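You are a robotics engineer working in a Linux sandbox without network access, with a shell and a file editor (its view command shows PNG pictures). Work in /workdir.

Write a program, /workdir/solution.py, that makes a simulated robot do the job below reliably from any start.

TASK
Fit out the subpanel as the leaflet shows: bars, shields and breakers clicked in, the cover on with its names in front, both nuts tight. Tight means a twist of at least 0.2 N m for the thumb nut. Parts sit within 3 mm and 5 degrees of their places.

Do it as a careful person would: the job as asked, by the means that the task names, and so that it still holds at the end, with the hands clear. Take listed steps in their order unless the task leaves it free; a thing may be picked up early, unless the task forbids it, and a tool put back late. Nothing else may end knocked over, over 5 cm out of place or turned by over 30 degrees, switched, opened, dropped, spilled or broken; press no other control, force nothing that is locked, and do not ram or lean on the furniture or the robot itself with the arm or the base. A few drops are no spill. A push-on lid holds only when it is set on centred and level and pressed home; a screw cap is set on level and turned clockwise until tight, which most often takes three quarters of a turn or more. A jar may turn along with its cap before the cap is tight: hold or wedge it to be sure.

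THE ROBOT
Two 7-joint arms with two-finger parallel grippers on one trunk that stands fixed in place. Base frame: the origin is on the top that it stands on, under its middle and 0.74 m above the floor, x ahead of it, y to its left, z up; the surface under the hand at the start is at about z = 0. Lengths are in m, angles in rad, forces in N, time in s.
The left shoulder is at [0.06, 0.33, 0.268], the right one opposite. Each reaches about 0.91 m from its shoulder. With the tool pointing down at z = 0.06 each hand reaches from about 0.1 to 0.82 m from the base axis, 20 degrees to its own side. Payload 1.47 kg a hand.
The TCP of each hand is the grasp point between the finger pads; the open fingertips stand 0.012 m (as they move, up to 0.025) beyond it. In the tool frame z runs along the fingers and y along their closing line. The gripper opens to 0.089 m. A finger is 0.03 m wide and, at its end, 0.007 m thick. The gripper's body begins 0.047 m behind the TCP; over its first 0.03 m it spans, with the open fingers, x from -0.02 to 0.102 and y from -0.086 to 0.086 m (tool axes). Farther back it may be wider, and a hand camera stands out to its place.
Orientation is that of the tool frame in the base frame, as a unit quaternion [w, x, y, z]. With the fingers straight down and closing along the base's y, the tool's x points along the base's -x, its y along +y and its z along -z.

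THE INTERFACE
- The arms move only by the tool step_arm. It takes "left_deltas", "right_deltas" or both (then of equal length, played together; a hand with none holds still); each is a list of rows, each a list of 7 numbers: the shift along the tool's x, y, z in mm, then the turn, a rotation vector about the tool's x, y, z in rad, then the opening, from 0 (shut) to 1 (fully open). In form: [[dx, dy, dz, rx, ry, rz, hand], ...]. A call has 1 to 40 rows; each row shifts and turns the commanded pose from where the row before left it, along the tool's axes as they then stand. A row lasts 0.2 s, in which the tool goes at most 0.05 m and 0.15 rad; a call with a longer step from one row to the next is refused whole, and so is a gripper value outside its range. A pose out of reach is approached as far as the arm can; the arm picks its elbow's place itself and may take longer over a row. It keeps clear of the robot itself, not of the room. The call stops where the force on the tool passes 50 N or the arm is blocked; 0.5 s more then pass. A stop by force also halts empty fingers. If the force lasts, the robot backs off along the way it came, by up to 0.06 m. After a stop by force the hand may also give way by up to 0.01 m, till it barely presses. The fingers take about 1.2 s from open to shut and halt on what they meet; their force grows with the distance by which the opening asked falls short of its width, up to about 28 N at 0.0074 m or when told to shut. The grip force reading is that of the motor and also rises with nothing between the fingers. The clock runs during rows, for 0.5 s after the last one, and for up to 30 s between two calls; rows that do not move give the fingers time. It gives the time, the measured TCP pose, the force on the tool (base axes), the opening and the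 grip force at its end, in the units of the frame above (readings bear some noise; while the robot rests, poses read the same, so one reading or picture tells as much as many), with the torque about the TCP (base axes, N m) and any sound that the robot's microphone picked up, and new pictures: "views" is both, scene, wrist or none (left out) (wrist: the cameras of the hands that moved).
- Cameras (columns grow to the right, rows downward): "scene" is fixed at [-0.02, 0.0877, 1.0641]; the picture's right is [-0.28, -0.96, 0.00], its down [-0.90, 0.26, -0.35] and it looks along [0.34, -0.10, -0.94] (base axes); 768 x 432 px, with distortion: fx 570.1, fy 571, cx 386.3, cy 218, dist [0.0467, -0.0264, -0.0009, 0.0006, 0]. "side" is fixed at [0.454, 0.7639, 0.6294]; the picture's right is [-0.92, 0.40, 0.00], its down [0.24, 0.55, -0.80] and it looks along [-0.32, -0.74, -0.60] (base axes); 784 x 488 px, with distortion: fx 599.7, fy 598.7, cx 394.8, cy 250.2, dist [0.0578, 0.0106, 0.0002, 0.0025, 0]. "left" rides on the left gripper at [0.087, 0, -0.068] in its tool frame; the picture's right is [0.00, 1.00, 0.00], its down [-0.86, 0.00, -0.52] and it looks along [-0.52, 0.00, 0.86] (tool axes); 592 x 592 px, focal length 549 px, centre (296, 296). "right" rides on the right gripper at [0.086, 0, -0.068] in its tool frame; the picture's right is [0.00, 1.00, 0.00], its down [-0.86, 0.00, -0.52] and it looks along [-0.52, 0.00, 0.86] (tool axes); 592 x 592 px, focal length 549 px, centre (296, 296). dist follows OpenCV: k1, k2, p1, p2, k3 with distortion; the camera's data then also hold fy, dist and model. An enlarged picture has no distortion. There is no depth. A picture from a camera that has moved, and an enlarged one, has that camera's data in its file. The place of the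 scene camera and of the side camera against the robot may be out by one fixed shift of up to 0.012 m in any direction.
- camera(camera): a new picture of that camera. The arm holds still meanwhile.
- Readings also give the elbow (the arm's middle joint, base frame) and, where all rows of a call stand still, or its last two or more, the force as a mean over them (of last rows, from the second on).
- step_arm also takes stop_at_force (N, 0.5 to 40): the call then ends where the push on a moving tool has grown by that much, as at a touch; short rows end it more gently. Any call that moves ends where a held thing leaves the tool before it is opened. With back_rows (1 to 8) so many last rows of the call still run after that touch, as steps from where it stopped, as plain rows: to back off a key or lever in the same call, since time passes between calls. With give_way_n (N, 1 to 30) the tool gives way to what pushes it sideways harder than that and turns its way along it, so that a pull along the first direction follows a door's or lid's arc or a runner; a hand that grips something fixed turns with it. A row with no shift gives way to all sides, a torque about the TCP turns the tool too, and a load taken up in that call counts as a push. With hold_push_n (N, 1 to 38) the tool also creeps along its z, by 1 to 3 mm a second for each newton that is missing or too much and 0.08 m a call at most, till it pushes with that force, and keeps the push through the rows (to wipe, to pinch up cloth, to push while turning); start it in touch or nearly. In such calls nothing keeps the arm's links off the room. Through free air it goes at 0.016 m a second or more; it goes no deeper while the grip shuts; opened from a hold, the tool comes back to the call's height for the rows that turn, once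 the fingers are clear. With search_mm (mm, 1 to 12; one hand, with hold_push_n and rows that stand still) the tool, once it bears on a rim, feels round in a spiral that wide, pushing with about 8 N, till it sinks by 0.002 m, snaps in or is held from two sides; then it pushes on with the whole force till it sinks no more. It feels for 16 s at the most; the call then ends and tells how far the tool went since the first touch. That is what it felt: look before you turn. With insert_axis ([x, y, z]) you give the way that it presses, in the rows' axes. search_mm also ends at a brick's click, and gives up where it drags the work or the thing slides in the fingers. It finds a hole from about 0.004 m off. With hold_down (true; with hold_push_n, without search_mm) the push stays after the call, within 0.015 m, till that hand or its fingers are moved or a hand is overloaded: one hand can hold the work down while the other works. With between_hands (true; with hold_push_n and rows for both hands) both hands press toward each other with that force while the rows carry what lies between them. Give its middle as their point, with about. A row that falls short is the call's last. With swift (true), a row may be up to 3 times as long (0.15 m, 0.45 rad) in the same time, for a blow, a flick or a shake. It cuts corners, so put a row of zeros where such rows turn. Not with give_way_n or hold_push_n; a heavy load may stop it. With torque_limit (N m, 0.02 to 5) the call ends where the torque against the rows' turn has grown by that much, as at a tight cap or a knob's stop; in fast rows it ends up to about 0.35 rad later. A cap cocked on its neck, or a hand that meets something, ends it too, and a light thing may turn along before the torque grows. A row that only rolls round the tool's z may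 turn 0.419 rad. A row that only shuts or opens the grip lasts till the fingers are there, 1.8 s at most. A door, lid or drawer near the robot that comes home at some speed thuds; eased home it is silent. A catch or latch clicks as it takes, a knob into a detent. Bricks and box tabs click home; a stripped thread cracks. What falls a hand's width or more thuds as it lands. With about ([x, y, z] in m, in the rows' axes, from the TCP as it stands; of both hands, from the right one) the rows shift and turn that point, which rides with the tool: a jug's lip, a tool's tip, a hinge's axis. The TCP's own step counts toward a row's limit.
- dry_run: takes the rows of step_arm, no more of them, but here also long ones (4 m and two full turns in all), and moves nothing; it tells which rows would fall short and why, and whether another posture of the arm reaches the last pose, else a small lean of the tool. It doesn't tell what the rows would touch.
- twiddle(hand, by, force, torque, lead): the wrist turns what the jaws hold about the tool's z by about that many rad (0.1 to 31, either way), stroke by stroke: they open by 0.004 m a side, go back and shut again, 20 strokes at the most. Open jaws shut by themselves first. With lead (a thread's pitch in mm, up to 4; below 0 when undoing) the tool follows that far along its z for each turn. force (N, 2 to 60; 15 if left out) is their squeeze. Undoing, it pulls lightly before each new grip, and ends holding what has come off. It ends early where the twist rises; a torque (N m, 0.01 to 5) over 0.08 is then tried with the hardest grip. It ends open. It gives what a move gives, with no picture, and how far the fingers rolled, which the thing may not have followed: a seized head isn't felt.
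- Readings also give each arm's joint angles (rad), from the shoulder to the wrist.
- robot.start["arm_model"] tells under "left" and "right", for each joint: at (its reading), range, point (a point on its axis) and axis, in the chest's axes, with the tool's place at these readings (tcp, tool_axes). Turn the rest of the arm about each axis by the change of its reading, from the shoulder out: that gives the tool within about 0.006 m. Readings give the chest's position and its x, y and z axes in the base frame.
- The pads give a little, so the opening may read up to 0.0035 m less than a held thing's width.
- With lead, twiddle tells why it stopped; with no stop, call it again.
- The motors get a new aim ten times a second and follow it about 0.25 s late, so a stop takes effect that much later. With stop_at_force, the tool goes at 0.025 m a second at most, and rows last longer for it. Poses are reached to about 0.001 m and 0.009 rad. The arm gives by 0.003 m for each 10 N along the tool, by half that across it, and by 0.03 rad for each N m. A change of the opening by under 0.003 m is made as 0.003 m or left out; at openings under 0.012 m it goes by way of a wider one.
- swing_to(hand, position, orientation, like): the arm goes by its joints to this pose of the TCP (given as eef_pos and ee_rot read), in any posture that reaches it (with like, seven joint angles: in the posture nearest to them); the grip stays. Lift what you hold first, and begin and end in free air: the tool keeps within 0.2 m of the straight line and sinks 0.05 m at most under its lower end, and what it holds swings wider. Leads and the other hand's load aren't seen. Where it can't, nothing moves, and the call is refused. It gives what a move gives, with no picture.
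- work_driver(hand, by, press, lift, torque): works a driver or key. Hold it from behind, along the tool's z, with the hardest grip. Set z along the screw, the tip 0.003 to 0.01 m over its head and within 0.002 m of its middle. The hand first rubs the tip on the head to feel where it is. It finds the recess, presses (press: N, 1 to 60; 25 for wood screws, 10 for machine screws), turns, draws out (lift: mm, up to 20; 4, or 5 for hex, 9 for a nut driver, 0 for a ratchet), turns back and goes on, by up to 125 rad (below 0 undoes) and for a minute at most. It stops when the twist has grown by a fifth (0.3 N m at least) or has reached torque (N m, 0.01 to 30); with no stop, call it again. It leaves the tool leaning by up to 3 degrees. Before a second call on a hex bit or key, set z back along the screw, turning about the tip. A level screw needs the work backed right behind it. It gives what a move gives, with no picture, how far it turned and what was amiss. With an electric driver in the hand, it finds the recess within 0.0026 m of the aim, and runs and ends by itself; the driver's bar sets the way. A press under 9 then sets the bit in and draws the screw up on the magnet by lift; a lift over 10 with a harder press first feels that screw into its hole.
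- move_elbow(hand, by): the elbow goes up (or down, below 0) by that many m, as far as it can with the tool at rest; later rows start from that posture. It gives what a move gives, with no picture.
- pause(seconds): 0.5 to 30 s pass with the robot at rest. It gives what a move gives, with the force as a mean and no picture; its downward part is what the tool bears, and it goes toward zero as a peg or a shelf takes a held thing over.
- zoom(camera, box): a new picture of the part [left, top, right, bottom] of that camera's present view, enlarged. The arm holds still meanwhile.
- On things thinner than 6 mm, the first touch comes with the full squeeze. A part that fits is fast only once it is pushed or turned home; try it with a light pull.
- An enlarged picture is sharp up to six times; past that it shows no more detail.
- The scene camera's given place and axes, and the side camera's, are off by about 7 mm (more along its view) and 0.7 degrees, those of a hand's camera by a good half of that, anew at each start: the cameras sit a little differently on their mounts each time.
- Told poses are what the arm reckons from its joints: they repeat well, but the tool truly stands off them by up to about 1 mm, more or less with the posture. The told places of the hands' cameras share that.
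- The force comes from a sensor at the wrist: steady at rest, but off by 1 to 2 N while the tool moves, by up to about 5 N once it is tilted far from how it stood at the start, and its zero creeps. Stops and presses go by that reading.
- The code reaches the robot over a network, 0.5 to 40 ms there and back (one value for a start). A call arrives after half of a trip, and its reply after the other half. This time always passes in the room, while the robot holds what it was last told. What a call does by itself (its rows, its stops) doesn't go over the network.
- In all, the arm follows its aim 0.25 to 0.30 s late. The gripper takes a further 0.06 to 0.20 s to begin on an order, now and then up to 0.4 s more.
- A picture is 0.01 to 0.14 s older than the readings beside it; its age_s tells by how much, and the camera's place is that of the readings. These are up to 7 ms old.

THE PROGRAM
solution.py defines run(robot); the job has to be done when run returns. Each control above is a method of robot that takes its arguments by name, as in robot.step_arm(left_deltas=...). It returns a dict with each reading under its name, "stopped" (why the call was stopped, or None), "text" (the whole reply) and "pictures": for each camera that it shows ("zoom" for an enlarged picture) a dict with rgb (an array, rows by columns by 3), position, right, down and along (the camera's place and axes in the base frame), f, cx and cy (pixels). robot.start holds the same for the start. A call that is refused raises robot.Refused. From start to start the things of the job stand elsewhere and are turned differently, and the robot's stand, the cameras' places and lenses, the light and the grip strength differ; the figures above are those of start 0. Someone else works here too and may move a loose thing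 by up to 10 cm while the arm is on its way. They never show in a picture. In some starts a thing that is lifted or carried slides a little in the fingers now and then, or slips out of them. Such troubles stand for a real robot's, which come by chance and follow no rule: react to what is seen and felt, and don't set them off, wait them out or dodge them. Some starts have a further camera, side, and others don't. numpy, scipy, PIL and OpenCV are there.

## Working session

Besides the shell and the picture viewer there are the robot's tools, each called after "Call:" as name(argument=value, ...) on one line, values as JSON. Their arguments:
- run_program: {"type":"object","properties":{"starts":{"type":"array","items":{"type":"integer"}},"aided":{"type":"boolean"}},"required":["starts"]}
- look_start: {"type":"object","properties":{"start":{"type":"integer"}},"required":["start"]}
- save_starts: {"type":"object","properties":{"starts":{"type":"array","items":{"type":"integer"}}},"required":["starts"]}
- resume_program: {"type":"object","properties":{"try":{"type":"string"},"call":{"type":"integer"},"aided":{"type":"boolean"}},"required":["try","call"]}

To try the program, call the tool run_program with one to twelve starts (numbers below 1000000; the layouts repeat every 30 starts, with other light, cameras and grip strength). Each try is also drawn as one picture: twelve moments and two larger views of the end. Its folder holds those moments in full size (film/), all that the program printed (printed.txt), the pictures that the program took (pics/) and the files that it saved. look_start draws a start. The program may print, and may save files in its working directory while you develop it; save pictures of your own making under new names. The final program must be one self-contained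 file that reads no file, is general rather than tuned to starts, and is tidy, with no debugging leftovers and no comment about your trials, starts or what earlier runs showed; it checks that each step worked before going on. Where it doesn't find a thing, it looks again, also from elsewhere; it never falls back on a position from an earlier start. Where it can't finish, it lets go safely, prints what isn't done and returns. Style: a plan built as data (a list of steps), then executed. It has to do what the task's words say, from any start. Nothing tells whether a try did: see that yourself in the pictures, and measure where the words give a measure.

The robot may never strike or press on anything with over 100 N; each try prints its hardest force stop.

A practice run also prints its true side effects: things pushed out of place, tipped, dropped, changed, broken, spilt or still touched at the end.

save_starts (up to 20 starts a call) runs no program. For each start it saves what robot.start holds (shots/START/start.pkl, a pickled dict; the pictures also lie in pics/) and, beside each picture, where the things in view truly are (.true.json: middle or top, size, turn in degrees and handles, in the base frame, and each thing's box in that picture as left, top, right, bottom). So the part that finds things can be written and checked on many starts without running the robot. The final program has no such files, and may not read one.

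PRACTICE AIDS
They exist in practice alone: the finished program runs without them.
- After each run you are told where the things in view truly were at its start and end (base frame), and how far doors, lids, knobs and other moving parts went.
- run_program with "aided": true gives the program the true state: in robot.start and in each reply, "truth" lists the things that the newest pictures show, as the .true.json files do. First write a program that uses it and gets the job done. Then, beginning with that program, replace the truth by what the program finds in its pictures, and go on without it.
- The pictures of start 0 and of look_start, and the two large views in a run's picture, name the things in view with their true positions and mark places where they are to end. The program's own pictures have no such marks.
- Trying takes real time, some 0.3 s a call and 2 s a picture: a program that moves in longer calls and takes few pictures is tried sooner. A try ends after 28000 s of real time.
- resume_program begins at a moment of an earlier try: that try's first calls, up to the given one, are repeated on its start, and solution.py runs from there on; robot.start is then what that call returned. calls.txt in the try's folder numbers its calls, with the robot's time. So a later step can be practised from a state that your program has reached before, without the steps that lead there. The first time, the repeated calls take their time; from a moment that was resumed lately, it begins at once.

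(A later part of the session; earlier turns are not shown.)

```bash
cd /workdir; cat src/d_motion.py src/e_bench.py
```

```text
# ---------------------------------------------------------------- arms

LENS = shift(86.7, 0, -68.4) @ turn(Y * -31.1 * DEG)
TOOL_GIVE, JOINT_GIVE = (0.15, 0.15, 0.3), 0.85e-6


class Chain:
    """The kinematics of one arm, for many poses at once."""

    def __init__(self, model, chest):
        self.at = np.array(model["at"])
        self.low, self.high = np.array(model["range"]).T
        self.axes = unit(np.array(model["axis"]))
        self.points = (np.array(model["point"]) + chest) * 1000
        self.tool = shift(*(np.array(model["tcp"]) + chest) * 1000)
        self.tool[:3, :3] = Rotation.from_matrix(np.array(model["tool_axes"]).T).as_matrix()
        self.shoulder = self.points[0]
        self.sense = np.sign(self.axes[0, 2])

    def forward(self, joints):
        """The tool's poses and the Jacobians."""
        link = np.tile(np.eye(4), (len(joints), 1, 1))
        axes, points = [], []
        for axis, point, angles in zip(self.axes, self.points, (joints - self.at).T):
            axes.append(link[:, :3, :3] @ axis)
            points.append(link[:, :3, :3] @ point + link[:, :3, 3])
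            hinge = np.tile(np.eye(4), (len(joints), 1, 1))
            hinge[:, :3, :3] = Rotation.from_rotvec(np.outer(angles, axis)).as_matrix()
            hinge[:, :3, 3] = point - hinge[:, :3, :3] @ point
            link = link @ hinge
        tools, axes = link @ self.tool, np.stack(axes, 1)
        levers = tools[:, None, :3, 3] - np.stack(points, 1)
        return tools, np.concatenate([np.cross(axes, levers), axes], 2).transpose(0, 2, 1)

    def bearing(self, tool):
        """The direction from the shoulder to the wrist, seen from above."""
        wrist = apply(tool, (0, 0, -247)) - self.shoulder
        return np.arctan2(wrist[1], wrist[0])

    def attitude(self, tool, roll=0.0):
        """The tool's lean and its heading, wound as the wrist is when rolled by about roll."""
        lean = swing(-Z, tool[:3, 2])
        ahead = -(turn(-lean) @ tool)[:3, 0]
        expected = np.pi + self.bearing(tool) - self.sense * roll
        return lean, expected + wrap(np.arctan2(ahead[1], ahead[0]) - expected)

    def solve(self, tools):
        """Easy postures for these poses, and how strained they are (infinite out of reach)."""
        tools = np.array(tools)
        joints = np.tile([0.0, -0.3, 0.0, 2.2, 0.0, 1.2, 0.0], (len(tools), 1))
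        for row, tool in zip(joints, tools):
            row[0] = self.sense * self.bearing(tool)
            row[6] = self.sense * (np.pi + self.bearing(tool) - self.attitude(tool)[1])
        scale = np.array([1, 1, 1, 250, 250, 250.0])
        ease = np.array([0, 0, 1, 0, 0.4, 0, 0])
        slack = np.array([0.3, 0.5, 0.3, 0.15, 0.3, 0.3, 0.3])
        for _ in range(25):
            reached, jacobians = self.forward(joints)
            miss = np.c_[tools[:, :3, 3] - reached[:, :3, 3],
                         turn_of(tools @ inverse(reached))] * scale
            jacobians = jacobians * scale[:, None]
            over = joints - np.clip(joints, self.low + slack, self.high - slack)
            stiffness = 0.5 + ease + 30 * (over != 0)
            normal = jacobians.transpose(0, 2, 1) @ jacobians + stiffness[:, None] * np.eye(7)
            pull = np.einsum("nij,ni->nj", jacobians, miss) - ease * joints - 30 * over
            step = np.linalg.solve(normal, pull[..., None])[..., 0]
            joints += step / np.maximum(1, np.abs(step).max(1, keepdims=True) / 0.4)
        strain = (ease * joints ** 2).sum(1) + 2 * ((over / slack) ** 2).sum(1)
        strain += (2 * ramp(joints[:, 3], 1.2, 0.7) ** 2 + ramp(joints[:, 5], 0.25, -0.1)
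                   + 0.05 * joints[:, 6] ** 2)
        good = (norm(miss, axis=1) < 1) & (np.abs(over) < 0.75 * slack).all(1)
        return joints, np.where(good & (joints[:, 3] > 0.7), strain, np.inf)


class Arm:
    """One arm with its gripper and camera."""

    def __init__(self, robot, side):
        self.robot, self.side, self.reply = robot, side, robot.start
        self.chain = Chain(robot.start["arm_model"][side], robot.start["chest position"])
        self.asked = self.opening
        self.mount = np.eye(4)
        self.sign = np.sign(self.chain.shoulder[1])
        self.load = self.grip = None
        self.clicked = False
        self.setbacks = []

    def reading(self, name):
        return np.array(self.reply[f"{self.side}_{name}"], float)

    @property
    def pose(self):
        pose = shift(*self.reading("eef_pos") * 1000)
        pose[:3, :3] = Rotation.from_quat(np.roll(self.reading("ee_rot"), -1)).as_matrix()
        return pose

    @property
    def opening(self):
        return float(self.reading("opening")) * 1000

    @property
    def joints(self):
        return self.reading("joint angles")

    @property
    def solid(self):
        return hand_shape(round(self.opening)), self.pose

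    def call(self, control, **arguments):
        """Runs one of the robot's controls; tells why it was stopped, if it was."""
        try:
            self.reply = control(**arguments)
        except self.robot.Refused as refusal:
            return f"refused: {refusal}"
        self.clicked |= any(sound in str(self.reply.get("heard")) for sound in ("snap", "click"))
        return self.reply["stopped"]

    def look(self):
        """A view from the hand at rest, with the camera's place reckoned from the tool's."""
        self.call(self.robot.pause, seconds=0.5)
        picture = self.robot.camera(camera=self.side)["pictures"][self.side]
        position = (self.pose @ LENS)[:3, 3] / 1000
        return View({**picture, "position": position}, self.mount, [self.solid])

    def path(self, goals, stride=35.0, twist=0.13):
        """Poses a row apart through the goals, turning the way that the wrist has room for."""
        poses, joints = [self.pose], self.joints
        lean, heading = self.chain.attitude(poses[0], joints[6] + joints[4] * np.cos(joints[5]))
        for goal in goals:
            origin = poses[-1][:3, 3]
            new_lean, new_heading = self.chain.attitude(goal)
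            way = goal[:3, 3] - origin
            if abs(wrap(new_heading - heading)) < 0.3 and norm(way[:2]) < 60:
                new_heading = heading + wrap(new_heading - heading)
            angle = norm(new_lean - lean) + abs(new_heading - heading)
            count = int(max(norm(way) / stride, angle / twist)) + 1
            poses += [shift(*(origin + share * way)) @ turn(lean + share * (new_lean - lean))
                      @ turn(Z * (heading + share * (new_heading - heading))) @ DOWN
                      for share in np.arange(1, count + 1) / count]
            lean, heading = new_lean, new_heading
        return poses

    def rows(self, poses):
        steps = [inverse(start) @ end for start, end in zip(poses, poses[1:])]
        hand = np.clip(self.asked / FULL_OPENING, 0, 1)
        return [np.r_[step[:3, 3], turn_of(step), hand].tolist() for step in steps]

    def still(self, count):
        return self.rows([np.eye(4)] * (count + 1))

    def play(self, rows, **options):
        for first in range(0, len(rows), 40):
            deltas = {f"{self.side}_deltas": rows[first:first + 40]}
            stopped = self.call(self.robot.step_arm, **deltas, **options)
            if stopped:
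                return stopped
        return None

    def move(self, *goals, stride=35.0, **options):
        return self.play(self.rows(self.path(goals, stride)), **options)

    def open_to(self, opening):
        if opening != self.asked:
            self.asked = opening
            self.play(self.still(1))

    def press(self, forces):
        """Presses straight down, ever harder till it clicks, and eases off again.

        The aim allows for how the arm gives.
        """
        axes, levers = self.pose[:3, :3], self.chain.forward(self.joints[None])[1][0, :3]
        way = -unit((axes * TOOL_GIVE @ axes.T + JOINT_GIVE * levers @ levers.T)[2])

        def push(force):
            return self.play(self.still(6), hold_push_n=float(min(-force * way[2], 38)),
                             insert_axis=(way @ axes).tolist())

        for force in forces:
            if self.clicked or push(force):
                break
        push(1.7)

    def feel_in(self):
        """Feels round in a spiral till the load sinks in."""
        self.play(self.still(10), hold_push_n=10, search_mm=4,
                  insert_axis=(-self.pose[2, :3]).tolist())

    def swing_to(self, goal, joints):
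        attitude = np.roll(Rotation.from_matrix(goal[:3, :3]).as_quat(), 1)
        return self.call(self.robot.swing_to, hand=self.side, like=joints.tolist(),
                         position=(goal[:3, 3] / 1000).tolist(), orientation=attitude.tolist())


def viewpoint(target, distance, heading, slant):
    """The tool pose from which the hand camera sees the target, slant off the vertical."""
    return (shift(*target) @ turn(Z * heading) @ turn(Y * -slant) @ DOWN
            @ shift(z=-distance) @ inverse(LENS))


# ---------------------------------------------------------------- the bench

GAP, STANDOFF = 7.0, 70.0
POSSIBLE, LIKELY, SURE = 0.35, 0.58, 0.75
APPROACH = [shift(z=-back) for back in (0, 20, 45, STANDOFF)]
SHOULDER_SHAPE = Shape([disc(240, -50, 60, "white")], 7.0)
# Behind the table stand a wall, with fittings that jut out over it, and shelves.
BACK_FENCE = lattice(590, range(-900, 900, 20), range(170, 700, 20))


class Thing:
    """A thing on the bench; the pose of a lost one is where it was last known to be.

    While it is over its seat, it may fall into that, where it hardly stands out.
    """

    def __init__(self, kind, pose, lost=False):
        self.kind, self.pose, self.lost, self.seat = kind, pose, lost, None

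    @property
    def shape(self):
        return self.kind.shape

    @property
    def points(self):
        return apply(self.pose, self.shape.skin)

    @property
    def middle(self):
        return apply(self.pose, self.shape.middle)

    def attach(self, part, seat):
        """Makes a fitted part one with this thing."""
        prisms = self.shape.prisms + [prism.moved(seat) for prism in part.shape.prisms]
        self.kind = self.kind._replace(shape=Shape(prisms, self.shape.spacing))


def hand_clearance(tool, opening, points, floor=-np.inf):
    """The room round the hand; the farther from the fingertips, the more is kept in reserve."""
    hand = hand_shape(round(opening))
    near, distances = hand.near(tool, points, 25)
    heights = hand.skin @ tool[2, :3] + tool[2, 3] - floor
    behind = np.minimum(np.r_[near[:, 2], hand.skin[:, 2]], 0)
    return min((np.r_[distances, heights] + 0.06 * behind).min(), 25)


def crowding(tool, width, points, floor=-np.inf, ways=APPROACH):
    """The cost of the room to grip or let go at a tool pose and to move these ways from it."""
    room = hand_clearance(tool, width, points, floor)
    for way in ways:
        if room > 0.7:
            room = min(room, hand_clearance(tool @ way, width + GAP * (width > 0), points, floor))
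    return 2 / room if room > 0.7 else np.inf


def easiest(arm, tools, width, points, floor, ways=APPROACH):
    """The cost and the index of the best of some tool poses; the cost is infinite if none does."""
    tools = np.array(tools)
    chosen, best = np.flatnonzero(tools[:, 2, 2] < -0.3), (np.inf, 0)
    if len(chosen):
        stops = tools[chosen], tools[chosen] @ ways[-1], shift(z=STANDOFF) @ tools[chosen]
        strains = arm.chain.solve(np.concatenate(stops))[1].reshape(len(stops), -1).max(0)
        other_shoulder = arm.chain.shoulder[:2] * (1, -1)
        strains += 3 * ramp(norm(tools[chosen, :2, 3] - other_shoulder, axis=1), 220, 140)
        for setback in arm.setbacks:
            strains += 1.5 * (np.abs((tools[chosen] - setback) @ shift(100, 100, 100)[:, 3]).max(1) < 30)
        for strain, i in sorted(zip(strains, chosen)):
            if strain + 0.3 < best[0]:
                best = min(best, (strain + crowding(tools[i], width, points, floor, ways), i))
    return best


class Bench:
    """Where everything is, as far as it is known."""

    def __init__(self, arms):
        self.arms, self.things, self.views = arms, [], []
        posts = [disc(110, 0, 40, "black"), disc(70, 0, 600, "black"),
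                 block(120, 60, 0, 130, "black", 50)]
        for arm in arms:
            x, y, height = arm.chain.shoulder
            posts += [disc(148, 0, 45, "white", x, y), disc(136, 45, 90, "white", x, y),
                      disc(120, 90, height + 60, "white", x, y)]
        self.posts = Shape(posts, 5.0), np.eye(4)
        self.fixtures = np.vstack([self.posts[0].skin, BACK_FENCE])

    def all(self, kind):
        return [thing for thing in self.things if thing.kind.name == kind.name]

    @property
    def box(self):
        return self.all(BOX)[0]

    @property
    def lost(self):
        return [thing for thing in self.things if thing.lost]

    def other(self, arm):
        return self.arms[arm is self.arms[0]]

    def held(self, thing):
        return any(arm.load is thing for arm in self.arms)

    def solids(self, *without):
        return [(thing.shape, thing.pose) for thing in self.things
                if not thing.lost and thing not in without]

    def points(self, arm, *without):
        """Points on all that an arm has to keep clear of, but for the other hand."""
        return np.vstack([self.fixtures, SHOULDER_SHAPE.skin + self.other(arm).chain.shoulder]
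                         + [apply(pose, shape.skin) for shape, pose in self.solids(*without)])

    def best_tool(self, arm, thing, grip, pose, ways=APPROACH):
        """The cost and the tool pose of the easiest way to hold a thing at a pose with a grip."""
        tools = [pose @ twin @ grip.tool for twin in thing.kind.twins]
        if min(tool[2, 2] for tool in tools) > -0.3:
            return np.inf, None
        floor = min(apply(pose, thing.shape.skin)[:, 2].min(), BOARD)
        cost, index = easiest(arm, tools, grip.width, self.points(arm, thing), floor, ways)
        return cost, tools[index]

    def open_grips(self, arm, thing):
        """The spare grips that have the most room on a thing as it lies."""
        points = self.points(arm, thing)
        points = points[norm(points - thing.middle, axis=1) < 200]
        floor, own, found = min(thing.points[:, 2].min(), BOARD), thing.points, []
        for grip in spare_grips(thing.kind):
            tools = [thing.pose @ twin @ grip.tool for twin in thing.kind.twins]
            tools = [tool for tool in tools if tool[2, 2] < -0.5]
            if tools and hand_clearance(tools[0], grip.width + GAP, own) > 0:
                cost = min(crowding(tool, grip.width, points, floor) for tool in tools)
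                found.append((cost + grip.penalty + 2 * tools[0][2, 2], grip))
        return [grip for cost, grip in sorted(found, key=first)[:40] if np.isfinite(cost)]

    def in_box(self, thing):
        place = apply(inverse(self.box.pose), thing.middle)
        return (np.abs(place[:2]) < BOX_SHAPE.high[:2] + 5).all()

    def room_along(self, arm, tools, points):
        """The least room round the hand and its load at each of these tool poses."""
        floor = 100 if self.lost else BOARD
        for tool in tools:
            room = hand_clearance(tool, arm.opening, points, floor)
            if arm.load:
                pose = tool @ inverse(arm.grip.tool)
                room = min(arm.load.shape.near(pose, points, 25)[1].min(initial=room),
                           apply(pose, arm.load.shape.skin)[:, 2].min() - floor)
            yield room

    def sighting(self, views, kind, spot=None):
        """The best match in some views for a thing of this kind that is not a known one."""
        best = Sighting(0.0, None)
        for seen in sightings(views, kind, [*self.solids(), self.posts], spot):
            best = max(best, seen, key=first)
            if best.certainty > SURE:
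                break
        return best

    def verify(self, views):
        """Counts things as lost that are missing from the views."""
        for thing in self.things:
            screens = [*self.solids(thing), self.posts]
            if (not thing.lost and not self.held(thing) and thing.kind is not LEAFLET
                    and min(view.shows(thing.shape, thing.pose, screens) for view in views) > 0.6):
                match = examine(views, thing.kind, thing.pose, slack(1, 1, 0.2, 1), screens)
                thing.lost = not present(match) or thing is self.box and match.support < 0.6

    def free_spots(self, arm, thing):
        """Places on bare, even wood with room for a thing, the handiest first."""
        spots = lattice(range(180, 500, 20), range(-660, 660, 20), 0)
        room = cKDTree(self.points(arm, thing)[:, :2]).query(spots[:, :2])[0] - thing.shape.radius
        reach = norm((spots - arm.chain.shoulder)[:, :2], axis=1)
        costs = (norm(spots - thing.middle, axis=1) + 300 * ramp(room, 60, 15)
                 + 300 * ramp(reach, 280, 220))
        patch = lattice(*[np.linspace(-1, 1, 15)] * 2, 0)
        patch = patch[norm(patch, axis=1) < 1] * (thing.shape.radius + 8)
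        given = []
        for i in np.argsort(costs):
            if room[i] < 15 or not 220 < reach[i] < 640 or any(norm(spots[i] - old) < 50
                                                               for old in given):
                continue
            for view in self.views:
                if view.sees(spots[i] + patch).all():
                    pixels = view.project(spots[i] + patch)
                    dim, bright = np.percentile(view.sample("value", pixels), (3, 97))
                    if dim > 0.8 * bright and view.sample("foreign", pixels).mean() < 0.15:
                        given.append(spots[i])
                        yield spots[i]
                        break
```

```bash
cd /workdir; cat src/f_skills.py
```

```text
# ---------------------------------------------------------------- moving and looking

MID_BENCH = np.array([360.0, 0.0])


class Mover:
    """Moves the hands about the bench and keeps its picture of the bench up to date."""

    def __init__(self, robot):
        self.robot = robot
        self.arms = [Arm(robot, "left"), Arm(robot, "right")]
        self.bench = Bench(self.arms)
        self.aimed = None

    def check(self, arm, stopped=None):
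        """Keeps track of the load after a move, and raises Trouble if the move went wrong."""
        thing = arm.load
        if thing:
            thing.pose = arm.pose @ inverse(arm.grip.tool)
            if abs(arm.opening - arm.grip.width) > 4.5:
                thing.lost, arm.load = True, None
                raise Trouble(f"the {thing.kind.name} is not in the fingers")
        if stopped:
            raise Trouble(f"the {arm.side} arm was stopped ({stopped})")

    def move(self, arm, *goals, **options):
        self.check(arm, arm.move(*goals, **options))
        if norm((arm.pose - goals[-1])[:3, 3]) > 10:
            raise Trouble(f"the {arm.side} hand fell short")

    def routes(self, arm, goal):
        """Lists of poses to swing through, the more direct ones first."""
        offsets = (0, 0), (50, 0), (110, 0), (20, 100), (190, 0), (100, 100)
        for start, end, detour in sorted(itertools.product(offsets, offsets, (0, 150)),
                                         key=lambda choice: np.hstack(choice).sum()):
            stops = [shift(*inward * unit(MID_BENCH - pose[:2, 3]), rise) @ pose
                     for pose, (rise, inward) in ((arm.pose, start), (goal, end))]
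            if detour:
                heading = np.mean([arm.chain.attitude(stop)[1] for stop in stops])
                middle = (stops[0][1, 3] + stops[1][1, 3]) / 2
                stops.insert(1, shift(370, middle, 260) @ turn(Z * heading) @ DOWN)
            postures, strains = arm.chain.solve(stops)
            if not any(start):
                postures[0], strains[0] = arm.joints, 0
            if np.isfinite(strains).all():
                yield stops, postures

    def free_route(self, arm, goal):
        """The most direct route that keeps clear of everything."""
        hand, at = self.bench.other(arm).solid
        points = np.vstack([self.bench.points(arm, arm.load), apply(at, hand.skin)])
        at_ends = np.array(list(self.bench.room_along(arm, [arm.pose, goal], points))) - 2

        def clear(tools, wanted):
            away = norm(np.array(tools)[:, None, :3, 3] - [arm.pose[:3, 3], goal[:3, 3]], axis=2)
            needs = (at_ends + away * wanted / 150).min(1).clip(None, wanted)
            return all(map(np.greater, self.bench.room_along(arm, tools, points), needs))

        step = step_between(arm.pose, goal)
        if norm(step[:3]) < 150 and norm(step[3:]) < 0.3 and clear(arm.path([goal], 15), 20):
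            return [goal], [arm.joints]
        for wanted in (20, 8):
            for stops, postures in self.routes(arm, goal):
                legs = [np.linspace(start, end, int(np.abs(end - start).max() / 0.06) + 2)
                        for start, end in zip(postures, postures[1:])]
                tools = [*np.linspace(arm.pose, stops[0], 6), *np.linspace(stops[-1], goal, 6),
                         *arm.chain.forward(np.vstack(legs))[0]]
                if clear(tools, wanted):
                    return stops, postures
        raise NoWay(f"the {arm.side} hand has no free way")

    def travel(self, arm, goal):
        """Takes the hand through free air to a pose."""
        stops, postures = self.free_route(arm, goal)
        if not np.allclose(stops[0], arm.pose):
            self.check(arm, arm.move(stops[0], stride=25))
        for stop, joints in zip(stops[1:], postures[1:]):
            self.swing_to(arm, stop, joints)
        if norm((arm.pose - goal)[:3, 3]) > 5:
            self.move(arm, goal)

    def swing_to(self, arm, goal, joints, halvings=3):
        """Swings to a posture, in shorter legs where the robot won't do it in one."""
        stopped = arm.swing_to(goal, joints)
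        if not str(stopped).startswith("refused"):
            self.check(arm, stopped)
        elif halvings:
            halfway = (arm.joints + joints) / 2
            self.swing_to(arm, arm.chain.forward(halfway[None])[0][0], halfway, halvings - 1)
            self.swing_to(arm, goal, joints, halvings - 1)
        else:
            self.move(arm, goal, stride=15)

    def rise(self, arm, height):
        if arm.pose[2, 3] < height - 5:
            self.check(arm, arm.move(shift(z=height - arm.pose[2, 3]) @ arm.pose, stride=20))

    def park(self, arm):
        """Takes a hand out of the other's way; a load stays over the table."""
        x, y, z = (330, 470, 200) if arm.load else (170, 700, 230)
        rest = shift(x, arm.sign * y, z) @ turn(Z * (180 + arm.sign * 60) * DEG) @ DOWN
        if norm(step_between(arm.pose, rest)) > 20:
            self.travel(arm, rest)

    def observe(self, arm, target, distance, slant, bearings):
        """Views of a target from as many of these bearings, in degrees, as the arm can take."""
        self.park(self.bench.other(arm))
        if not arm.load:
            arm.open_to(FULL_OPENING)
        facing = np.pi + arm.chain.bearing(shift(*target) @ DOWN)
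        for bearing in bearings:
            tool = viewpoint(target, distance, facing + arm.sign * bearing * DEG, slant * DEG)
            if (np.isfinite(arm.chain.solve([tool])[1][0])
                    and min(self.bench.room_along(arm, [tool], self.bench.points(arm, arm.load))) > 15):
                with contextlib.suppress(NoWay):
                    self.travel(arm, tool)
                    yield arm.look()

    def scout(self, target):
        """The free arm that is nearest to a target."""
        return min(self.arms, key=lambda arm: (bool(arm.load), norm(target - arm.chain.shoulder)))

    def scan(self, spot):
        """Pairs of views, first of a spot and then of all the bench from there outward."""
        sweep = lattice((300, 130, 470), (0, 250, -250, 500, -500), 0)
        for target in [spot * (1, 1, 0), *sorted(sweep, key=lambda at: norm(at - spot))]:
            looks = self.observe(self.scout(target), target, 430, 12, (-90, 45, 135, 0, 90))
            views = list(itertools.islice(looks, 2))
            if views:
                yield views

    def locate(self, views, thing):
        """Looks for a lost thing in some views, and from close by where they leave a doubt."""
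        def on_board():
            height = apply(pose, thing.shape.skin)[:, 2].min()
            return (np.abs(pose[2, :3]).max() > np.cos(3 * DEG)
                    and (thing.kind is COVER or abs(height - BOARD) < 2.5))

        certainty, pose = self.bench.sighting(views, thing.kind)
        if certainty > POSSIBLE and not (certainty > SURE and on_board()):
            middle, distance = apply(pose, thing.shape.middle), 220 + thing.shape.radius
            looks = self.observe(self.scout(middle), middle, distance, 20, (-120, 0, 120, 60, -60))
            close = list(itertools.islice(looks, 3))
            certainty, pose = self.bench.sighting((close + views)[:3], thing.kind, middle)
        if certainty > LIKELY:
            thing.pose, thing.lost = pose, False
        elif thing.seat is not None:
            match = examine(views, thing.kind, thing.seat, slack(1, 1, 1, 1), self.bench.solids())
            thing.pose, thing.lost = thing.seat, not present(match)
        thing.seat = None

    def hunt(self, spot):
        """Checks the things round a spot and finds the lost ones; gives the last views."""
        for views in self.scan(spot):
            self.bench.verify(views)
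            for thing in self.bench.lost:
                self.locate(views, thing)
            if not self.bench.lost:
                return views
        raise Trouble("not found: " + ", ".join(thing.kind.name for thing in self.bench.lost))

    def survey(self):
        """Finds all things, calibrates the hand cameras on the box and reads the leaflet."""
        bench = self.bench = Bench(self.arms)
        for arm in self.arms:
            x, _, z = arm.pose[:3, 3]
            arm.move(shift(min(0, 380 - x), 0, max(0, 300 - z)) @ arm.pose)
        box = self.find_box()
        order = self.read_leaflet()
        sides = [COVER, GROUND_BAR, NEUTRAL_BAR], order + 2 * [SHIELD, NUT]
        for arm, kinds in zip(self.arms, sides):
            self.calibrate(arm)
            spot = np.array([290, box.pose[1, 3] + arm.sign * 290, 0])
            bench.things += [Thing(kind, shift(*spot), lost=True) for kind in kinds]
            bench.views += self.hunt(spot)
        spot = 480, box.pose[1, 3] - 330, 0
        bench.views += self.observe(self.arms[1], spot, 430, 20, (-90, 90))
        bench.fixtures = np.vstack([bench.fixtures, find_cloth(bench.views, bench.solids())])
        return order

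    def find_box(self):
        box = Thing(BOX, shift(310, 20), lost=True)
        self.bench.things.append(box)
        for view in itertools.chain.from_iterable(self.scan(box.middle)):
            certainty, pose = self.bench.sighting([view], BOX)
            if certainty > LIKELY:
                box.pose, box.lost = pose, False
                return box
        raise Trouble("the box is not to be seen")

    def calibrate(self, arm):
        """Measures on the box how a camera sits on its hand."""
        box = self.bench.box
        views = list(self.observe(arm, box.middle - 15 * Z, 300, 25, (-135, -45, 45, 135)))
        if len(views) < 3:
            raise Trouble(f"the {arm.side} hand cannot look round the box")
        guesses = [next(sightings([view], BOX, [], box.middle)).pose for view in views]
        mount, pose = fit_mount(views, BOX_SHAPE, guesses)
        supports = [fit([view], BOX_SHAPE, pose, slack(0.5, 0.5, 0.1, 0.1)).support for view in views]
        if np.mean(supports) < 0.55:
            raise Trouble(f"the views of the {arm.side} camera do not agree")
        arm.mount, box.pose = mount, pose
        self.bench.views += views

    def read_leaflet(self):
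        """Finds the leaflet behind the box and reads the order of the breakers from it."""
        arm, middle = self.arms[0], self.bench.box.pose[1, 3]
        self.park(self.bench.other(arm))
        for aside in (-40, -120, 40, -240, 160):
            self.travel(arm, viewpoint((540, middle + aside, 100), 480, 0, 40 * DEG))
            view = arm.look()
            for certainty, pose in sightings([view], LEAFLET, self.bench.solids()):
                order = read_order(view, pose)
                if order and certainty > LIKELY:
                    self.bench.things.append(Thing(LEAFLET, pose))
                    return order
        raise Trouble("the leaflet could not be read")

    def match(self, view, thing, doubts):
        """The best match near a thing's pose; a turned lookalike has to be clearly better."""
        screens = self.bench.solids(thing)
        matches = [(examine([view], thing.kind, thing.pose @ flip, doubt, screens), 0.12 * i + 0.02 * j)
                   for i, flip in enumerate([np.eye(4), *thing.kind.lookalikes])
                   for j, doubt in enumerate(doubts)]
        return max(matches, key=lambda entry: merit(entry[0]) - entry[1])[0]

    def sight(self, view, thing, doubt):
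        """Checks that a thing is about where it should be, and notes its pose exactly."""
        best = self.match(view, thing, [share * doubt for share in (0.6, 1, 1.5)])
        screens = self.bench.solids(thing)
        if not present(best):
            thing.lost = not self.bench.held(thing)
            raise Trouble(f"the {thing.kind.name} is not where it was")
        if best.support < 0.7 and not self.bench.held(thing):
            certainty, pose = next(sightings([view], thing.kind, screens, thing.middle))
            rival = examine([view], thing.kind, pose, doubt, screens)
            if certainty > LIKELY and merit(rival) > merit(best) + 0.15:
                best = rival
        thing.pose = best.pose

    def sight_box(self, view):
        self.sight(view, self.bench.box, slack(1.5, 1, 0.2, 0.7))


# ---------------------------------------------------------------- handling

HAND_OVER_COST, SET_DOWN_COST = 3.0, 14.0


class Handler(Mover):
    """Takes things up and changes the grip on them until they can go to their seats."""

    def take(self, arm, thing, grip, tool):
        """Looks closely at a thing, then grips it."""
        arm.open_to(grip.width + GAP)
        self.aimed = arm, tool
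        self.travel(arm, tool @ shift(z=-STANDOFF))
        view, before = arm.look(), thing.pose
        view.screens.append(self.bench.other(arm).solid)
        self.sight(view, thing, slack(2, 2, 1, 3))
        change = thing.pose @ inverse(before)
        if norm(turn_of(change)) > 0.3 or norm(apply(change, thing.middle) - thing.middle) > 12:
            raise Trouble(f"the {thing.kind.name} lies another way")
        self.move(arm, change @ tool @ shift(z=-45))
        touched = arm.move(change @ tool, stride=4, stop_at_force=8)
        if norm((arm.pose - change @ tool)[:3, 3]) > 7.5:
            raise Trouble(f"the fingers did not get round the {thing.kind.name}")
        if touched:
            arm.move(shift(z=0.5) @ arm.pose)
        arm.open_to(0)
        arm.load, arm.grip = thing, grip._replace(tool=inverse(thing.pose) @ arm.pose)
        self.check(arm)

    def gauge(self, arm, view):
        """Measures how the load sits in the fingers; it may have slid."""
        thing = arm.load
        best = self.match(view, thing, [slack_in(arm.pose, (slide, 0.6, slide), (1, 2 * slide, 1))
                                        for slide in (1, 2.5, 5)])
        if best.support > 0.35:
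            thing.pose = best.pose
            arm.grip = arm.grip._replace(tool=inverse(best.pose) @ arm.pose)

    def let_go(self, arm):
        arm.open_to(arm.grip.width + GAP)
        arm.load = None
        self.move(arm, arm.pose @ shift(z=-STANDOFF), stride=20)

    def seat_cost(self, arm, thing, grip, seat):
        """How awkward it is to bring a thing to its seat in this grip."""
        if grip.tool[2, 2] > -np.cos(32 * DEG):
            return np.inf
        return self.bench.best_tool(arm, thing, grip, seat)[0]

    def meetings(self, giver, thing, given, taken):
        """Poses of a thing in the air at which both hands have it, each from its own side."""
        ahead = unit(given.tool[:3, 2] - taken.tool[:3, 2])
        up = -unit(given.tool[:3, 2] + taken.tool[:3, 2] - 1e-3 * given.tool[:3, 0])
        axes = shift(*thing.shape.middle)
        axes[:3, :3] = np.stack([ahead, np.cross(up, ahead), up], 1)
        choices = lattice((280, 360), (0, 190), (0, 25), (0, -35, 35), (0, -15, 15))
        return [shift(x, giver.sign * y, 180) @ turn(Y * lean * DEG)
                @ turn(Z * (heading - giver.sign * 90) * DEG) @ turn(Y * tilt * DEG) @ inverse(axes)
                for x, y, lean, heading, tilt in choices]

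    def plan_hand_over(self, giver, thing, given, seat):
        """The cost, the other hand's grip and the thing's pose for a hand-over."""
        taker, best = self.bench.other(giver), (np.inf, None, None)
        in_the_way = apply(given.tool, hand_shape(round(given.width + GAP)).skin)
        for taken in thing.kind.grips:
            if (not taken.firm or taken.penalty >= best[0]
                    or given.tool[:3, 2] @ taken.tool[:3, 2] > 0.35):
                continue
            cost = taken.penalty + crowding(taken.tool, taken.width, in_the_way)
            if cost < best[0]:
                cost += self.seat_cost(taker, thing, taken, seat)
            if cost >= best[0]:
                continue
            poses = np.array(self.meetings(giver, thing, given, taken))
            hands = (giver, given), (taker, taken)
            strains = sum(arm.chain.solve(poses @ grip.tool @ way)[1] / 4
                          for arm, grip in hands for way in APPROACH[::3])
            strains += ramp(norm((poses[:, :3, 3] - self.bench.box.middle)[:, :2], axis=1), 200, 120)
            for i in np.argsort(strains):
                if cost + strains[i] < best[0] and all(
                        crowding(poses[i] @ grip.tool, grip.width,
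                                 self.bench.points(arm, thing), BOARD) < 0.2 for arm, grip in hands):
                    best = cost + strains[i], taken, poses[i]
        return best

    def hand_over(self, giver, taken, pose):
        thing, taker = giver.load, self.bench.other(giver)
        self.travel(giver, pose @ giver.grip.tool)
        self.gauge(giver, giver.look())
        self.take(taker, thing, taken, thing.pose @ taken.tool)
        self.let_go(giver)
        self.park(giver)

    def placements(self, arm):
        """Tool poses that put the load on a free spot, the upright and easy ones first."""
        thing, grip, options = arm.load, arm.grip, []
        points = self.bench.points(arm, thing)
        for rank, spot in enumerate(itertools.islice(self.bench.free_spots(arm, thing), 4)):
            for stance in thing.kind.stances:
                centred = stance @ shift(*-thing.shape.middle)
                rest = shift(z=-apply(centred, thing.shape.skin)[:, 2].min()) @ centred
                poses = [shift(*spot) @ heading @ rest @ twin
                         for heading in twins(24) for twin in thing.kind.twins]
                for tools in np.array_split(poses @ grip.tool, 4):
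                    cost, i = easiest(arm, tools, grip.width, points, 0)
                    options.append((cost + 0.5 * rank - 10 * stance[2, 2], tools[i]))
        return [tool for cost, tool in sorted(options, key=first) if np.isfinite(cost)]

    def set_down(self, arm, seat=None):
        """Puts the load down; with a seat, such that it has an easy way on to that."""
        thing, tools = arm.load, self.placements(arm)
        if not tools:
            raise Trouble(f"there is no free spot for the {thing.kind.name}")

        def leads_on(tool):
            thing.pose = tool @ inverse(arm.grip.tool)
            return seat is None or self.plan_pick([thing], seat)[0] < SET_DOWN_COST

        tool = next(filter(leads_on, tools[:10]), tools[0])
        self.check(arm)
        self.park(self.bench.other(arm))
        self.aimed = arm, tool
        self.travel(arm, shift(z=STANDOFF) @ tool)
        self.move(arm, shift(z=BOARD + 4) @ tool, stride=4, stop_at_force=8)
        arm.move(shift(z=-2) @ tool, stride=0.7, stop_at_force=4)
        self.check(arm)
        self.let_go(arm)
        self.sight(arm.look(), thing, slack(2, 2, 1, 3))

    def drag(self, thing):
        """Draws a thing out of a tight spot with the shut fingertips on top of it."""
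        heights = thing.points[:, 2]
        top = shift(*thing.points[heights > heights.max() - 2, :2].mean(0), heights.max())
        top[:3, :3] = self.bench.box.pose[:3, :3]
        tools = [top @ heading @ DOWN @ shift(*offset) for heading in twins(12)
                 for offset in lattice((0, -11, 11), (0, -5, 5), -tip_reach(0))]
        points = self.bench.points(self.arms[0], thing)
        points = points[(points[:, 2] > heights.min() + 2) & (norm(points - top[:3, 3], axis=1) < 250)]

        def jam(way):
            return sum(ramp(thing.shape.near(thing.pose, points - way * share, 15)[1],
                            15 * share, -3).sum() for share in (0.3, 0.6, 1))

        ways = sorted((apply(heading, 30 * top[:3, 0]) for heading in twins(16)), key=jam)
        for way, arm in itertools.product(ways[:8], self.arms):
            swept = np.vstack([points - way * share for share in (0, 0.5, 1)])
            cost, i = easiest(arm, tools, 0, swept, 0)
            if np.isfinite(cost):
                self.touch(arm, tools[i])
                pressed = shift(z=-1.5) @ arm.pose
                arm.move(pressed, shift(*way) @ pressed, stride=2, stop_at_force=12)
                self.rise(arm, 170)
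                thing.lost = True
                self.hunt(thing.middle)
                return
        raise Trouble(f"no finger reaches the {thing.kind.name}")

    def touch(self, arm, tool):
        """Lowers the shut fingers on to something; tells whether they met it."""
        self.park(self.bench.other(arm))
        self.aimed = arm, tool
        arm.open_to(0)
        self.travel(arm, shift(z=STANDOFF) @ tool)
        return (arm.move(shift(z=5) @ tool, stride=4, stop_at_force=6)
                or arm.move(shift(z=-4) @ tool, stride=0.7, stop_at_force=3))

    def plan_pick(self, things, seat, spare=False):
        """The least cost to get one of the things to the seat, and how to take it up for that."""
        ways = []
        for thing, arm in itertools.product(things, self.arms):
            for grip in self.bench.open_grips(arm, thing) if spare else thing.kind.grips:
                cost, tool = self.bench.best_tool(arm, thing, grip, thing.pose)
                ways.append((cost + grip.penalty, arm, thing, grip, tool))
        least, best = np.inf, None
        for cost, arm, thing, grip, tool in sorted(ways, key=first):
            if cost >= least:
                break
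            regrips = 1 + ramp(grip.tool[2, 2], -0.7, 1)
            onward = min(SET_DOWN_COST * regrips, self.seat_cost(arm, thing, grip, seat))
            if HAND_OVER_COST < min(onward, least - cost):
                onward = min(onward, HAND_OVER_COST + self.plan_hand_over(arm, thing, grip, seat)[0])
            if cost + onward < least:
                least, best = cost + onward, (arm, thing, grip, tool)
        return least, best

    def pick(self, kind, seat):
        """Takes up a thing of this kind; one that has fallen into the box comes first."""
        for _ in range(4):
            things = [thing for thing in self.bench.all(kind) if self.bench.in_box(thing)]
            things = things or self.bench.all(kind)
            way = self.plan_pick(things, seat)[1] or self.plan_pick(things, seat, spare=True)[1]
            if way:
                break
            self.drag(things[0])
        else:
            raise Trouble(f"no grip reaches the {kind.name}")
        arm = way[0]
        self.park(self.bench.other(arm))
        self.take(*way)
        if arm.move(shift(z=10) @ arm.pose, stride=2, stop_at_force=9):
            self.check(arm)
            self.let_go(arm)
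            raise Trouble(f"the {kind.name} is stuck")
        self.rise(arm, arm.pose[2, 3] + STANDOFF - 10)
        return arm

    def fetch(self, kind, seat):
        """Gets a thing of this kind into a hand that can bring it to the seat."""
        for _ in range(5):
            arm = next((arm for arm in self.arms if arm.load), None) or self.pick(kind, seat)
            if np.isfinite(self.seat_cost(arm, arm.load, arm.grip, seat)):
                return arm
            cost, taken, pose = self.plan_hand_over(arm, arm.load, arm.grip, seat)
            if np.isfinite(cost):
                self.hand_over(arm, taken, pose)
            else:
                self.set_down(arm, seat)
        raise Trouble(f"no grip on the {kind.name} reaches its seat")
```

```bash
cd /workdir; cat src/g_job.py; cat dev/tf.py dev/q.py dev/ds.py
```

```text
# ---------------------------------------------------------------- fitting

SEATED, PITCH, STROKE, TIGHT = 3.2, 1.0, 2.4, 0.3
PRESSES = (13.0, 22.0, 29.0, 35.0, 41.0)


class Fitter(Handler):
    """Fits the parts into the box."""

    def seat_of(self, step):
        return self.bench.box.pose @ step.seat

    def resting(self, step):
        """The part that already lies loose in the step's seat, if there is one."""
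        for thing, twin in itertools.product(self.bench.all(step.kind), step.kind.twins):
            off = step_between(self.seat_of(step) @ twin, thing.pose)
            if (not self.bench.held(thing) and norm(off[:2]) < 3
                    and off[2] < step.proud + 4 and norm(off[3:]) < 0.15):
                return thing
        return None

    def aim(self, arm, step):
        """The tool pose that puts the load into its seat, as near to the present one as can be."""
        return min((self.seat_of(step) @ twin @ arm.grip.tool for twin in step.kind.twins),
                   key=lambda tool: norm(step_between(arm.pose, tool)[3:]))

    def lower(self, step):
        """Brings a part into its seat and keeps hold of it."""
        arm = self.fetch(step.kind, self.seat_of(step))
        thing = arm.load
        goal = self.bench.best_tool(arm, thing, arm.grip, self.seat_of(step))[1]
        self.park(self.bench.other(arm))
        self.aimed, thing.seat = (arm, goal), self.seat_of(step)
        if step.kind is COVER:
            aside = 2 * (self.seat_of(step) - goal)[:2, 3]
            self.travel(arm, shift(*aside, 130) @ goal)
        else:
            self.travel(arm, shift(z=STANDOFF) @ goal)
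        view = arm.look()
        self.gauge(arm, view)
        self.sight_box(view)
        if np.isinf(self.seat_cost(arm, thing, arm.grip, self.seat_of(step))):
            raise Trouble(f"the {thing.kind.name} sits askew in the fingers")
        goal, aside = self.aim(arm, step), step.aside * self.bench.box.pose[:2, 0]
        arm.clicked = False
        self.move(arm, shift(*aside, STANDOFF - 5) @ goal, stride=20)
        self.move(arm, shift(*aside, step.depth + 6) @ goal, shift(z=step.depth + 3) @ goal,
                  stride=4, stop_at_force=8)
        arm.move(shift(z=step.depth + 2) @ goal, shift(z=step.proud - 1) @ goal,
                 stride=0.7, stop_at_force=5)
        self.check(arm)
        if (arm.pose - goal)[2, 3] > step.proud + SEATED:
            arm.feel_in()
            self.check(arm)
        if (arm.pose - goal)[2, 3] > step.proud + SEATED:
            raise Trouble(f"the {thing.kind.name} does not go into its seat")
        return arm

    def poke(self, thing, step):
        """Presses a part home with the tips of the shut fingers."""
        thing.pose = self.seat_of(step)
        cost, tool, arm = min(((*self.bench.best_tool(arm, thing, poke, thing.pose), arm)
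                               for arm in self.arms for poke in thing.kind.pokes),
                              key=lambda way: way[0] + norm(way[2].pose[:3, 3] - thing.middle) / 200)
        if np.isinf(cost):
            raise Trouble(f"no finger reaches the {thing.kind.name}")
        arm.clicked = False
        if not self.touch(arm, tool):
            thing.lost = True
            raise Trouble(f"the {thing.kind.name} is not in its seat")
        arm.press(PRESSES)
        self.rise(arm, arm.pose[2, 3] + STANDOFF)
        return arm

    def holds(self, thing):
        """Tries with a light pull whether a part is fast; one that is not stays in the hand."""
        cost, tool, arm, grip = min(((*self.bench.best_tool(arm, thing, grip, thing.pose), arm, grip)
                                     for arm in self.arms for grip in thing.kind.grips),
                                    key=lambda way: way[0] + way[3].penalty)
        if np.isinf(cost):
            raise Trouble(f"no grip reaches the {thing.kind.name}")
        self.park(self.bench.other(arm))
        self.take(arm, thing, grip, tool)
        held_back = arm.move(shift(z=4) @ arm.pose, stride=0.2, stop_at_force=3.5)
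        self.check(arm)
        if held_back:
            self.let_go(arm)
        return bool(held_back)

    def click_in(self, step):
        thing, arm = self.resting(step), None
        if thing is None:
            arm = self.lower(step)
            thing = arm.load
            arm.press(PRESSES if arm.grip.firm else PRESSES[:1])
            thing.pose = self.seat_of(step)
            self.let_go(arm)
        if arm is None or not arm.clicked:
            arm = self.poke(thing, step)
        if not arm.clicked and not self.holds(thing):
            raise Trouble(f"the {thing.kind.name} did not click in")
        return thing

    def lay_on(self, step):
        if self.resting(step) is None:
            arm = self.lower(step)
            cover = arm.load
            self.let_go(arm)
            view = next(self.observe(arm, cover.middle, 330, 25, (0, 90, -90)))
            self.sight(view, cover, slack(2, 2, 1, 1))
        if self.resting(step) is None:
            raise Trouble("the cover does not lie on the box")
        return self.resting(step)

    def screw_on(self, step):
        nut = self.resting(step)
        if nut is None:
            arm = self.lower(step)
            nut = arm.load
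            self.let_go(arm)
        grip, home = NUT.grips[0], self.seat_of(step)
        ways = [turn(Z * share * STROKE) for share in (-0.6, -0.3, 0.3, 0.6)] + APPROACH
        cost, tool, arm = min(((*self.bench.best_tool(arm, nut, grip, nut.pose, ways), arm)
                               for arm in self.arms),
                              key=lambda way: way[0] + norm(way[2].pose[:3, 3] - nut.middle) / 1000)
        if np.isinf(cost):
            raise Trouble("no hand has room to turn the nut")
        self.park(self.bench.other(arm))
        self.take(arm, nut, grip, tool)
        arm.load = None
        arm.open_to(grip.width + GAP)
        self.run_down(arm, grip.width)
        for _ in range(4):
            stopped = arm.call(self.robot.twiddle, hand=arm.side, by=STROKE / 2, lead=PITCH,
                               torque=TIGHT)
            if stopped:
                break
        nut.pose = arm.pose @ inverse(arm.grip.tool)
        self.move(arm, shift(z=STANDOFF) @ arm.pose, stride=20)
        self.sight(arm.look(), nut, slack(0.5, 2, 0.5, 1))
        if "rose" not in str(stopped) or (nut.pose - home)[2, 3] > 0.7 * step.proud:
            raise Trouble("the nut is not tight")
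        return nut

    def run_down(self, arm, width):
        """Turns a nut stroke by stroke, to either side of the hand's heading, till it bears."""
        def stroke(angle, opening, lead=0.0):
            count, hand = int(abs(angle) / 0.4) + 1, opening / FULL_OPENING
            row = [0, 0, lead * angle / count / (2 * np.pi), 0, 0, angle / count, hand]
            return [[0, 0, 0, 0, 0, 0, hand]] + count * [row]

        middle = arm.pose
        arm.play(stroke(-STROKE / 2, width + GAP))
        for _ in range(12):
            if arm.play(2 * (stroke(STROKE, 0, PITCH) + stroke(-STROKE, width + GAP)),
                        torque_limit=0.12):
                break
        arm.play(stroke(float(turn_of(inverse(arm.pose) @ middle)[2]), width + GAP))

    def recover(self):
        """Gets the hands into free air, looks at where the trouble was and finds what is lost."""
        if all(arm.load for arm in self.arms):
            self.let_go(self.arms[0])
        for arm in self.arms:
            if not arm.load and arm.grip and arm.asked == 0:
                arm.open_to(arm.opening + GAP)
            self.rise(arm, 170)
        if self.aimed:
            arm, tool = self.aimed
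            arm.setbacks.append(tool)
            self.hunt(self.bench.lost[0].middle if self.bench.lost else tool[:3, 3])

    def attempt(self, title, action, attempts=8):
        """Does something, trying again after trouble."""
        for attempt in range(attempts):
            try:
                if attempt:
                    self.recover()
                return action()
            except Trouble as trouble:
                print(f"{title}: {trouble}")
        raise Trouble(f"{title} failed {attempts} times")

    def carry_out(self, step):
        part = self.attempt(step.title, lambda: step.action(self, step))
        self.bench.things.remove(part)
        self.bench.box.attach(part, step.seat)

    def clear_hands(self):
        """Puts down whatever is held and takes the hands away."""
        for arm in sorted(self.arms, key=lambda arm: bool(arm.load)):
            try:
                self.rise(arm, 170)
                if arm.load:
                    self.set_down(arm)
                self.park(arm)
            except Trouble as trouble:
                print(f"While clearing the {arm.side} hand: {trouble}")


# ---------------------------------------------------------------- the job

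Step = namedtuple("Step", "title action kind seat depth proud aside", defaults=(0.0, 0.0))


def make_plan(breakers):
    """The leaflet's steps. A seat is a part's final pose in the box's frame; the part enters it
    over depth, rests proud of it until it is turned, and comes down aside of its neighbour."""
    plan = [Step(f"{kind.name} in the {colour} socket", Fitter.click_in, kind,
                 shift(*SOCKETS[colour], SOCKET_FLOOR), depth=5)
            for kind, colour in ((NEUTRAL_BAR, "white"), (GROUND_BAR, "green"))]
    plan += [Step(f"shield on lug {i}", Fitter.click_in, SHIELD, shift(*at, LUG_FOOT), depth=13)
             for i, at in enumerate(LUGS, 1)]
    plan += [Step(f"{kind.name} in slot {i}", Fitter.click_in, kind,
                  shift(x, 0, SLOT_FLOOR) @ turn(Z * np.pi / 2), depth=5, aside=1.5)
             for i, (kind, x) in enumerate(zip(breakers, SLOTS), 1)]
    plan += [Step("cover on", Fitter.lay_on, COVER, shift(z=RIM), depth=18)]
    plan += [Step(f"nut {i} tight", Fitter.screw_on, NUT, shift(*at, RIM + PLATE), depth=13, proud=6)
             for i, at in enumerate(STUDS, 1)]
    return plan


def run(robot):
    fitter, plan = Fitter(robot), None
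    try:
        plan = make_plan(fitter.attempt("survey", fitter.survey, 3))
        while plan:
            fitter.carry_out(plan[0])
            plan.pop(0)
        print("The subpanel is fitted out.")
    except Trouble as trouble:
        print(f"Stopping: {trouble}.")
        print("Not done:", "; ".join(step.title for step in plan) if plan else "the whole job")
    finally:
        fitter.clear_hands()
from ob import *
RUNS=['016_start1','018_start0','018_start3','020_start9','020_start2','020_start5','020_start10','020_start12','020_start15']
NAMES={'subpanel box':'box','panel cover':'cover','lug shield':'lug shield','thumb nut':'thumb nut','neutral bar':'neutral bar','ground bar':'ground bar','fifteen amp breaker':'15 A breaker','twenty amp breaker':'20 A breaker','thirty amp breaker':'30 A breaker'}
def err(s,kind,pose):
    T=[t for t in geo.truth(s%30) if NAMES.get(t['name'])==kind.name]; c=apply(pose,kind.shape.middle)
    t=min(T,key=lambda t:norm(np.array(t['centre'])*1000-c)); return norm(c-np.array(t['centre'])*1000), abs(t['tilt']-np.arccos(np.clip(pose[2,2],-1,1))/DEG)
class FA:
    load=None
    def __init__(s,y): s.chain=type('c',(),dict(shoulder=np.array([60,y,268.])))
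names=lambda v:[t.kind.name+'?'*t.lost for t in v.things]
def test(run):
    s=int(run.split('start')[1]); d,F=files(run); V=load(run,[c for c in sorted(F) if c<52]); t0=time.time()
    B=Bench([FA(330),FA(-330)]); out=run+' '
    lv=[v for v in V.values() if 'leaflet?' in names(v)][-1]
    for side in ('left','right'):
        cal=[v for v in V.values() if v.o['side']==side and 'leaflet' in names(v) and not any(t.lost for t in v.things) and len(v.things)<=5][-4:]
        G=[next(sightings([v],BOX,[],v.things[0].middle)) for v in cal]
        mount,box=fit_mount(cal,BOX_SHAPE,[g.pose for g in G])
        out+=f"\n  cal {' '.join(f'{g.certainty:.2f}' for g in G)} joint {examine(cal,BOX,box,slack(.2,.2,.05,.05),[]).support:.2f} "
        if side=='left':
            B.things.append(Thing(BOX,box)); q=B.sighting([lv],LEAFLET); o=read_order(lv,q.pose); B.things.append(Thing(LEAFLET,q.pose))
            out+=f"leaflet {q.certainty:.2f} {o and ''.join(k.name[0] for k in o)}|"
        vs=[v for v in V.values() if v.o['side']==side and ('cover?' in names(v) or 'thumb nut?' in names(v))][:2]
        for v in vs: v.pose=v.told@mount
        for kind in [COVER,GROUND_BAR,NEUTRAL_BAR] if side=='left' else [BREAKERS[c] for c in 'green red blue blue red green red blue'.split()]+2*[SHIELD,NUT]:
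            q=B.sighting(vs,kind); e,tl=err(s,kind,q.pose); B.things.append(Thing(kind,q.pose))
            out+=f" {kind.name[:2]} {q.certainty:.2f}".replace('0.','.')+(f" BAD{e:.0f},{tl:.0f}" if e>4 or (tl>8 and not (kind is NUT and tl>172)) else '')
    print(out,f'{time.time()-t0:.0f}s',flush=True)
if __name__=='__main__':
    from multiprocessing import Pool
    cv2.setNumThreads(1)
    with Pool(2) as p: p.map(test,sys.argv[1:] or RUNS,1)
from ds import *
def chroma(vs,shape,pose,cols):
    P=[]
    for v in vs:
        px=lattice(range(4,590,3),range(4,590,3)); rays=v.rays(px); reach,c=v.cast(rays,[(shape,pose)],0.0)
        up=v.cast(rays,[(shape,shift(z=.2)@pose)],0.0)[0]<reach-0.1
        px=px[np.isin(c,cols)&up].astype(int); P.append(v.rgb[px[:,1],px[:,0]])
    P=np.vstack(P)
    if len(P)<20: return np.full(3,np.nan)
    return np.r_[np.median(P[:,0]/(P[:,1]+.1)),np.median(P[:,2]/(P[:,1]+.1)),np.median(P[:,1])/255]
R=[]
for run in RUNS+['028_start8','028_start11','028_start13','028_start14']:
    V=load(run,list(range(1,34 if run<'028' else 52))); s=int(run[9:]); last=V[max(V)]
    for side in ('left','right'):
        vs=[v for v in V.values() if v.o['side']==side]; 
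        if not vs or np.allclose(vs[-1].o['mount'],np.eye(4)): continue
        for v in vs: v.pose=v.told@vs[-1].o['mount']
        B=last.things[0].pose; t=[t for t in geo.truth(s%30) if t['name']=='neutral bar'][0]
        T=shift(*np.array(t['centre'][:2])*1000,9)@turn(Z*t['yaw']*DEG)
        row=np.r_[chroma(vs,BOX_SHAPE,B,['grey']),chroma(vs,BOX_SHAPE,B,['white']),chroma(vs,BOX_SHAPE,B,['black']),chroma(vs,COVER_SHAPE,last.things[2].pose,['grey']),chroma(vs,NEUTRAL_BAR.shape,T,PALE)*(np.nan if t['tilt'] else 1)]
        print(run[4:],side[0],' '.join('%3.0f'%(100*x)+' |'*(i%3==2) for i,x in enumerate(row))); R.append(row)
print(np.nanmean(R,0)); print(np.nanstd(R,0))
from ob import *
import os
def mounts(run):
    f=f'/tmp/mount_{run}.pkl'
    if os.path.exists(f): return pickle.load(open(f,'rb'))
    V=load(run,list(range(1,60))); s=int(run[9:]); M={}
    for side in ('left','right'):
        vs=[v for v in V.values() if v.o['side']==side and np.allclose(v.o['mount'],np.eye(4))][-4:]; old=[v for v in V.values() if v.o['side']==side][-1].o['mount']
        M[side]=fit_mount(vs,BOX_SHAPE,[v.told@inverse(v.told@old)@true_box(s) for v in vs])[0]
    pickle.dump(M,open(f,'wb')); return M
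def cases(runs,pat):
    out=[]
    for run in runs:
        log=open(files(run)[0]+'/log.txt').read()
        C={int(m[0]):m for m in re.findall(r'#(\d+) camera.*\n   fit (%s) \[(.*?)\] \[(.*?)\] [\d.-]+/([\d.]+) ERR \[(.*)\] tilt (\d+)/(\d+)'%pat,log)}
        if not C: continue
        M=mounts(run)
        for c,v in load(run,list(C)).items():
            _,n,st,ro,sup,er,t0,t1=C[c]; f=lambda s:np.array(s.split(),float)
            if norm(f(er))>9 or abs(int(t0)-int(t1))>4: continue
            t=min([t for t in v.things if t.kind.name==n],key=lambda t:norm(t.middle-apply(v.tool,(0,0,50))))
            P=shift(*-f(er))@nudged(t.pose,np.r_[f(st),f(ro)*DEG]); v.pose=v.told@M[v.o['side']]
            v.held=norm(apply(P,t.shape.middle)-v.tool[:3,3])<55; v.scr=[(u.shape,u.pose) for u in v.things if u is not t and not u.lost]
            out.append((run,c,v,t.kind,P))
    return out
RUNS=['020_start2','020_start5','020_start10','020_start12','021_start9','021_start15','021_start22','021_start28','023_start39','023_start4','023_start6','023_start7']
```

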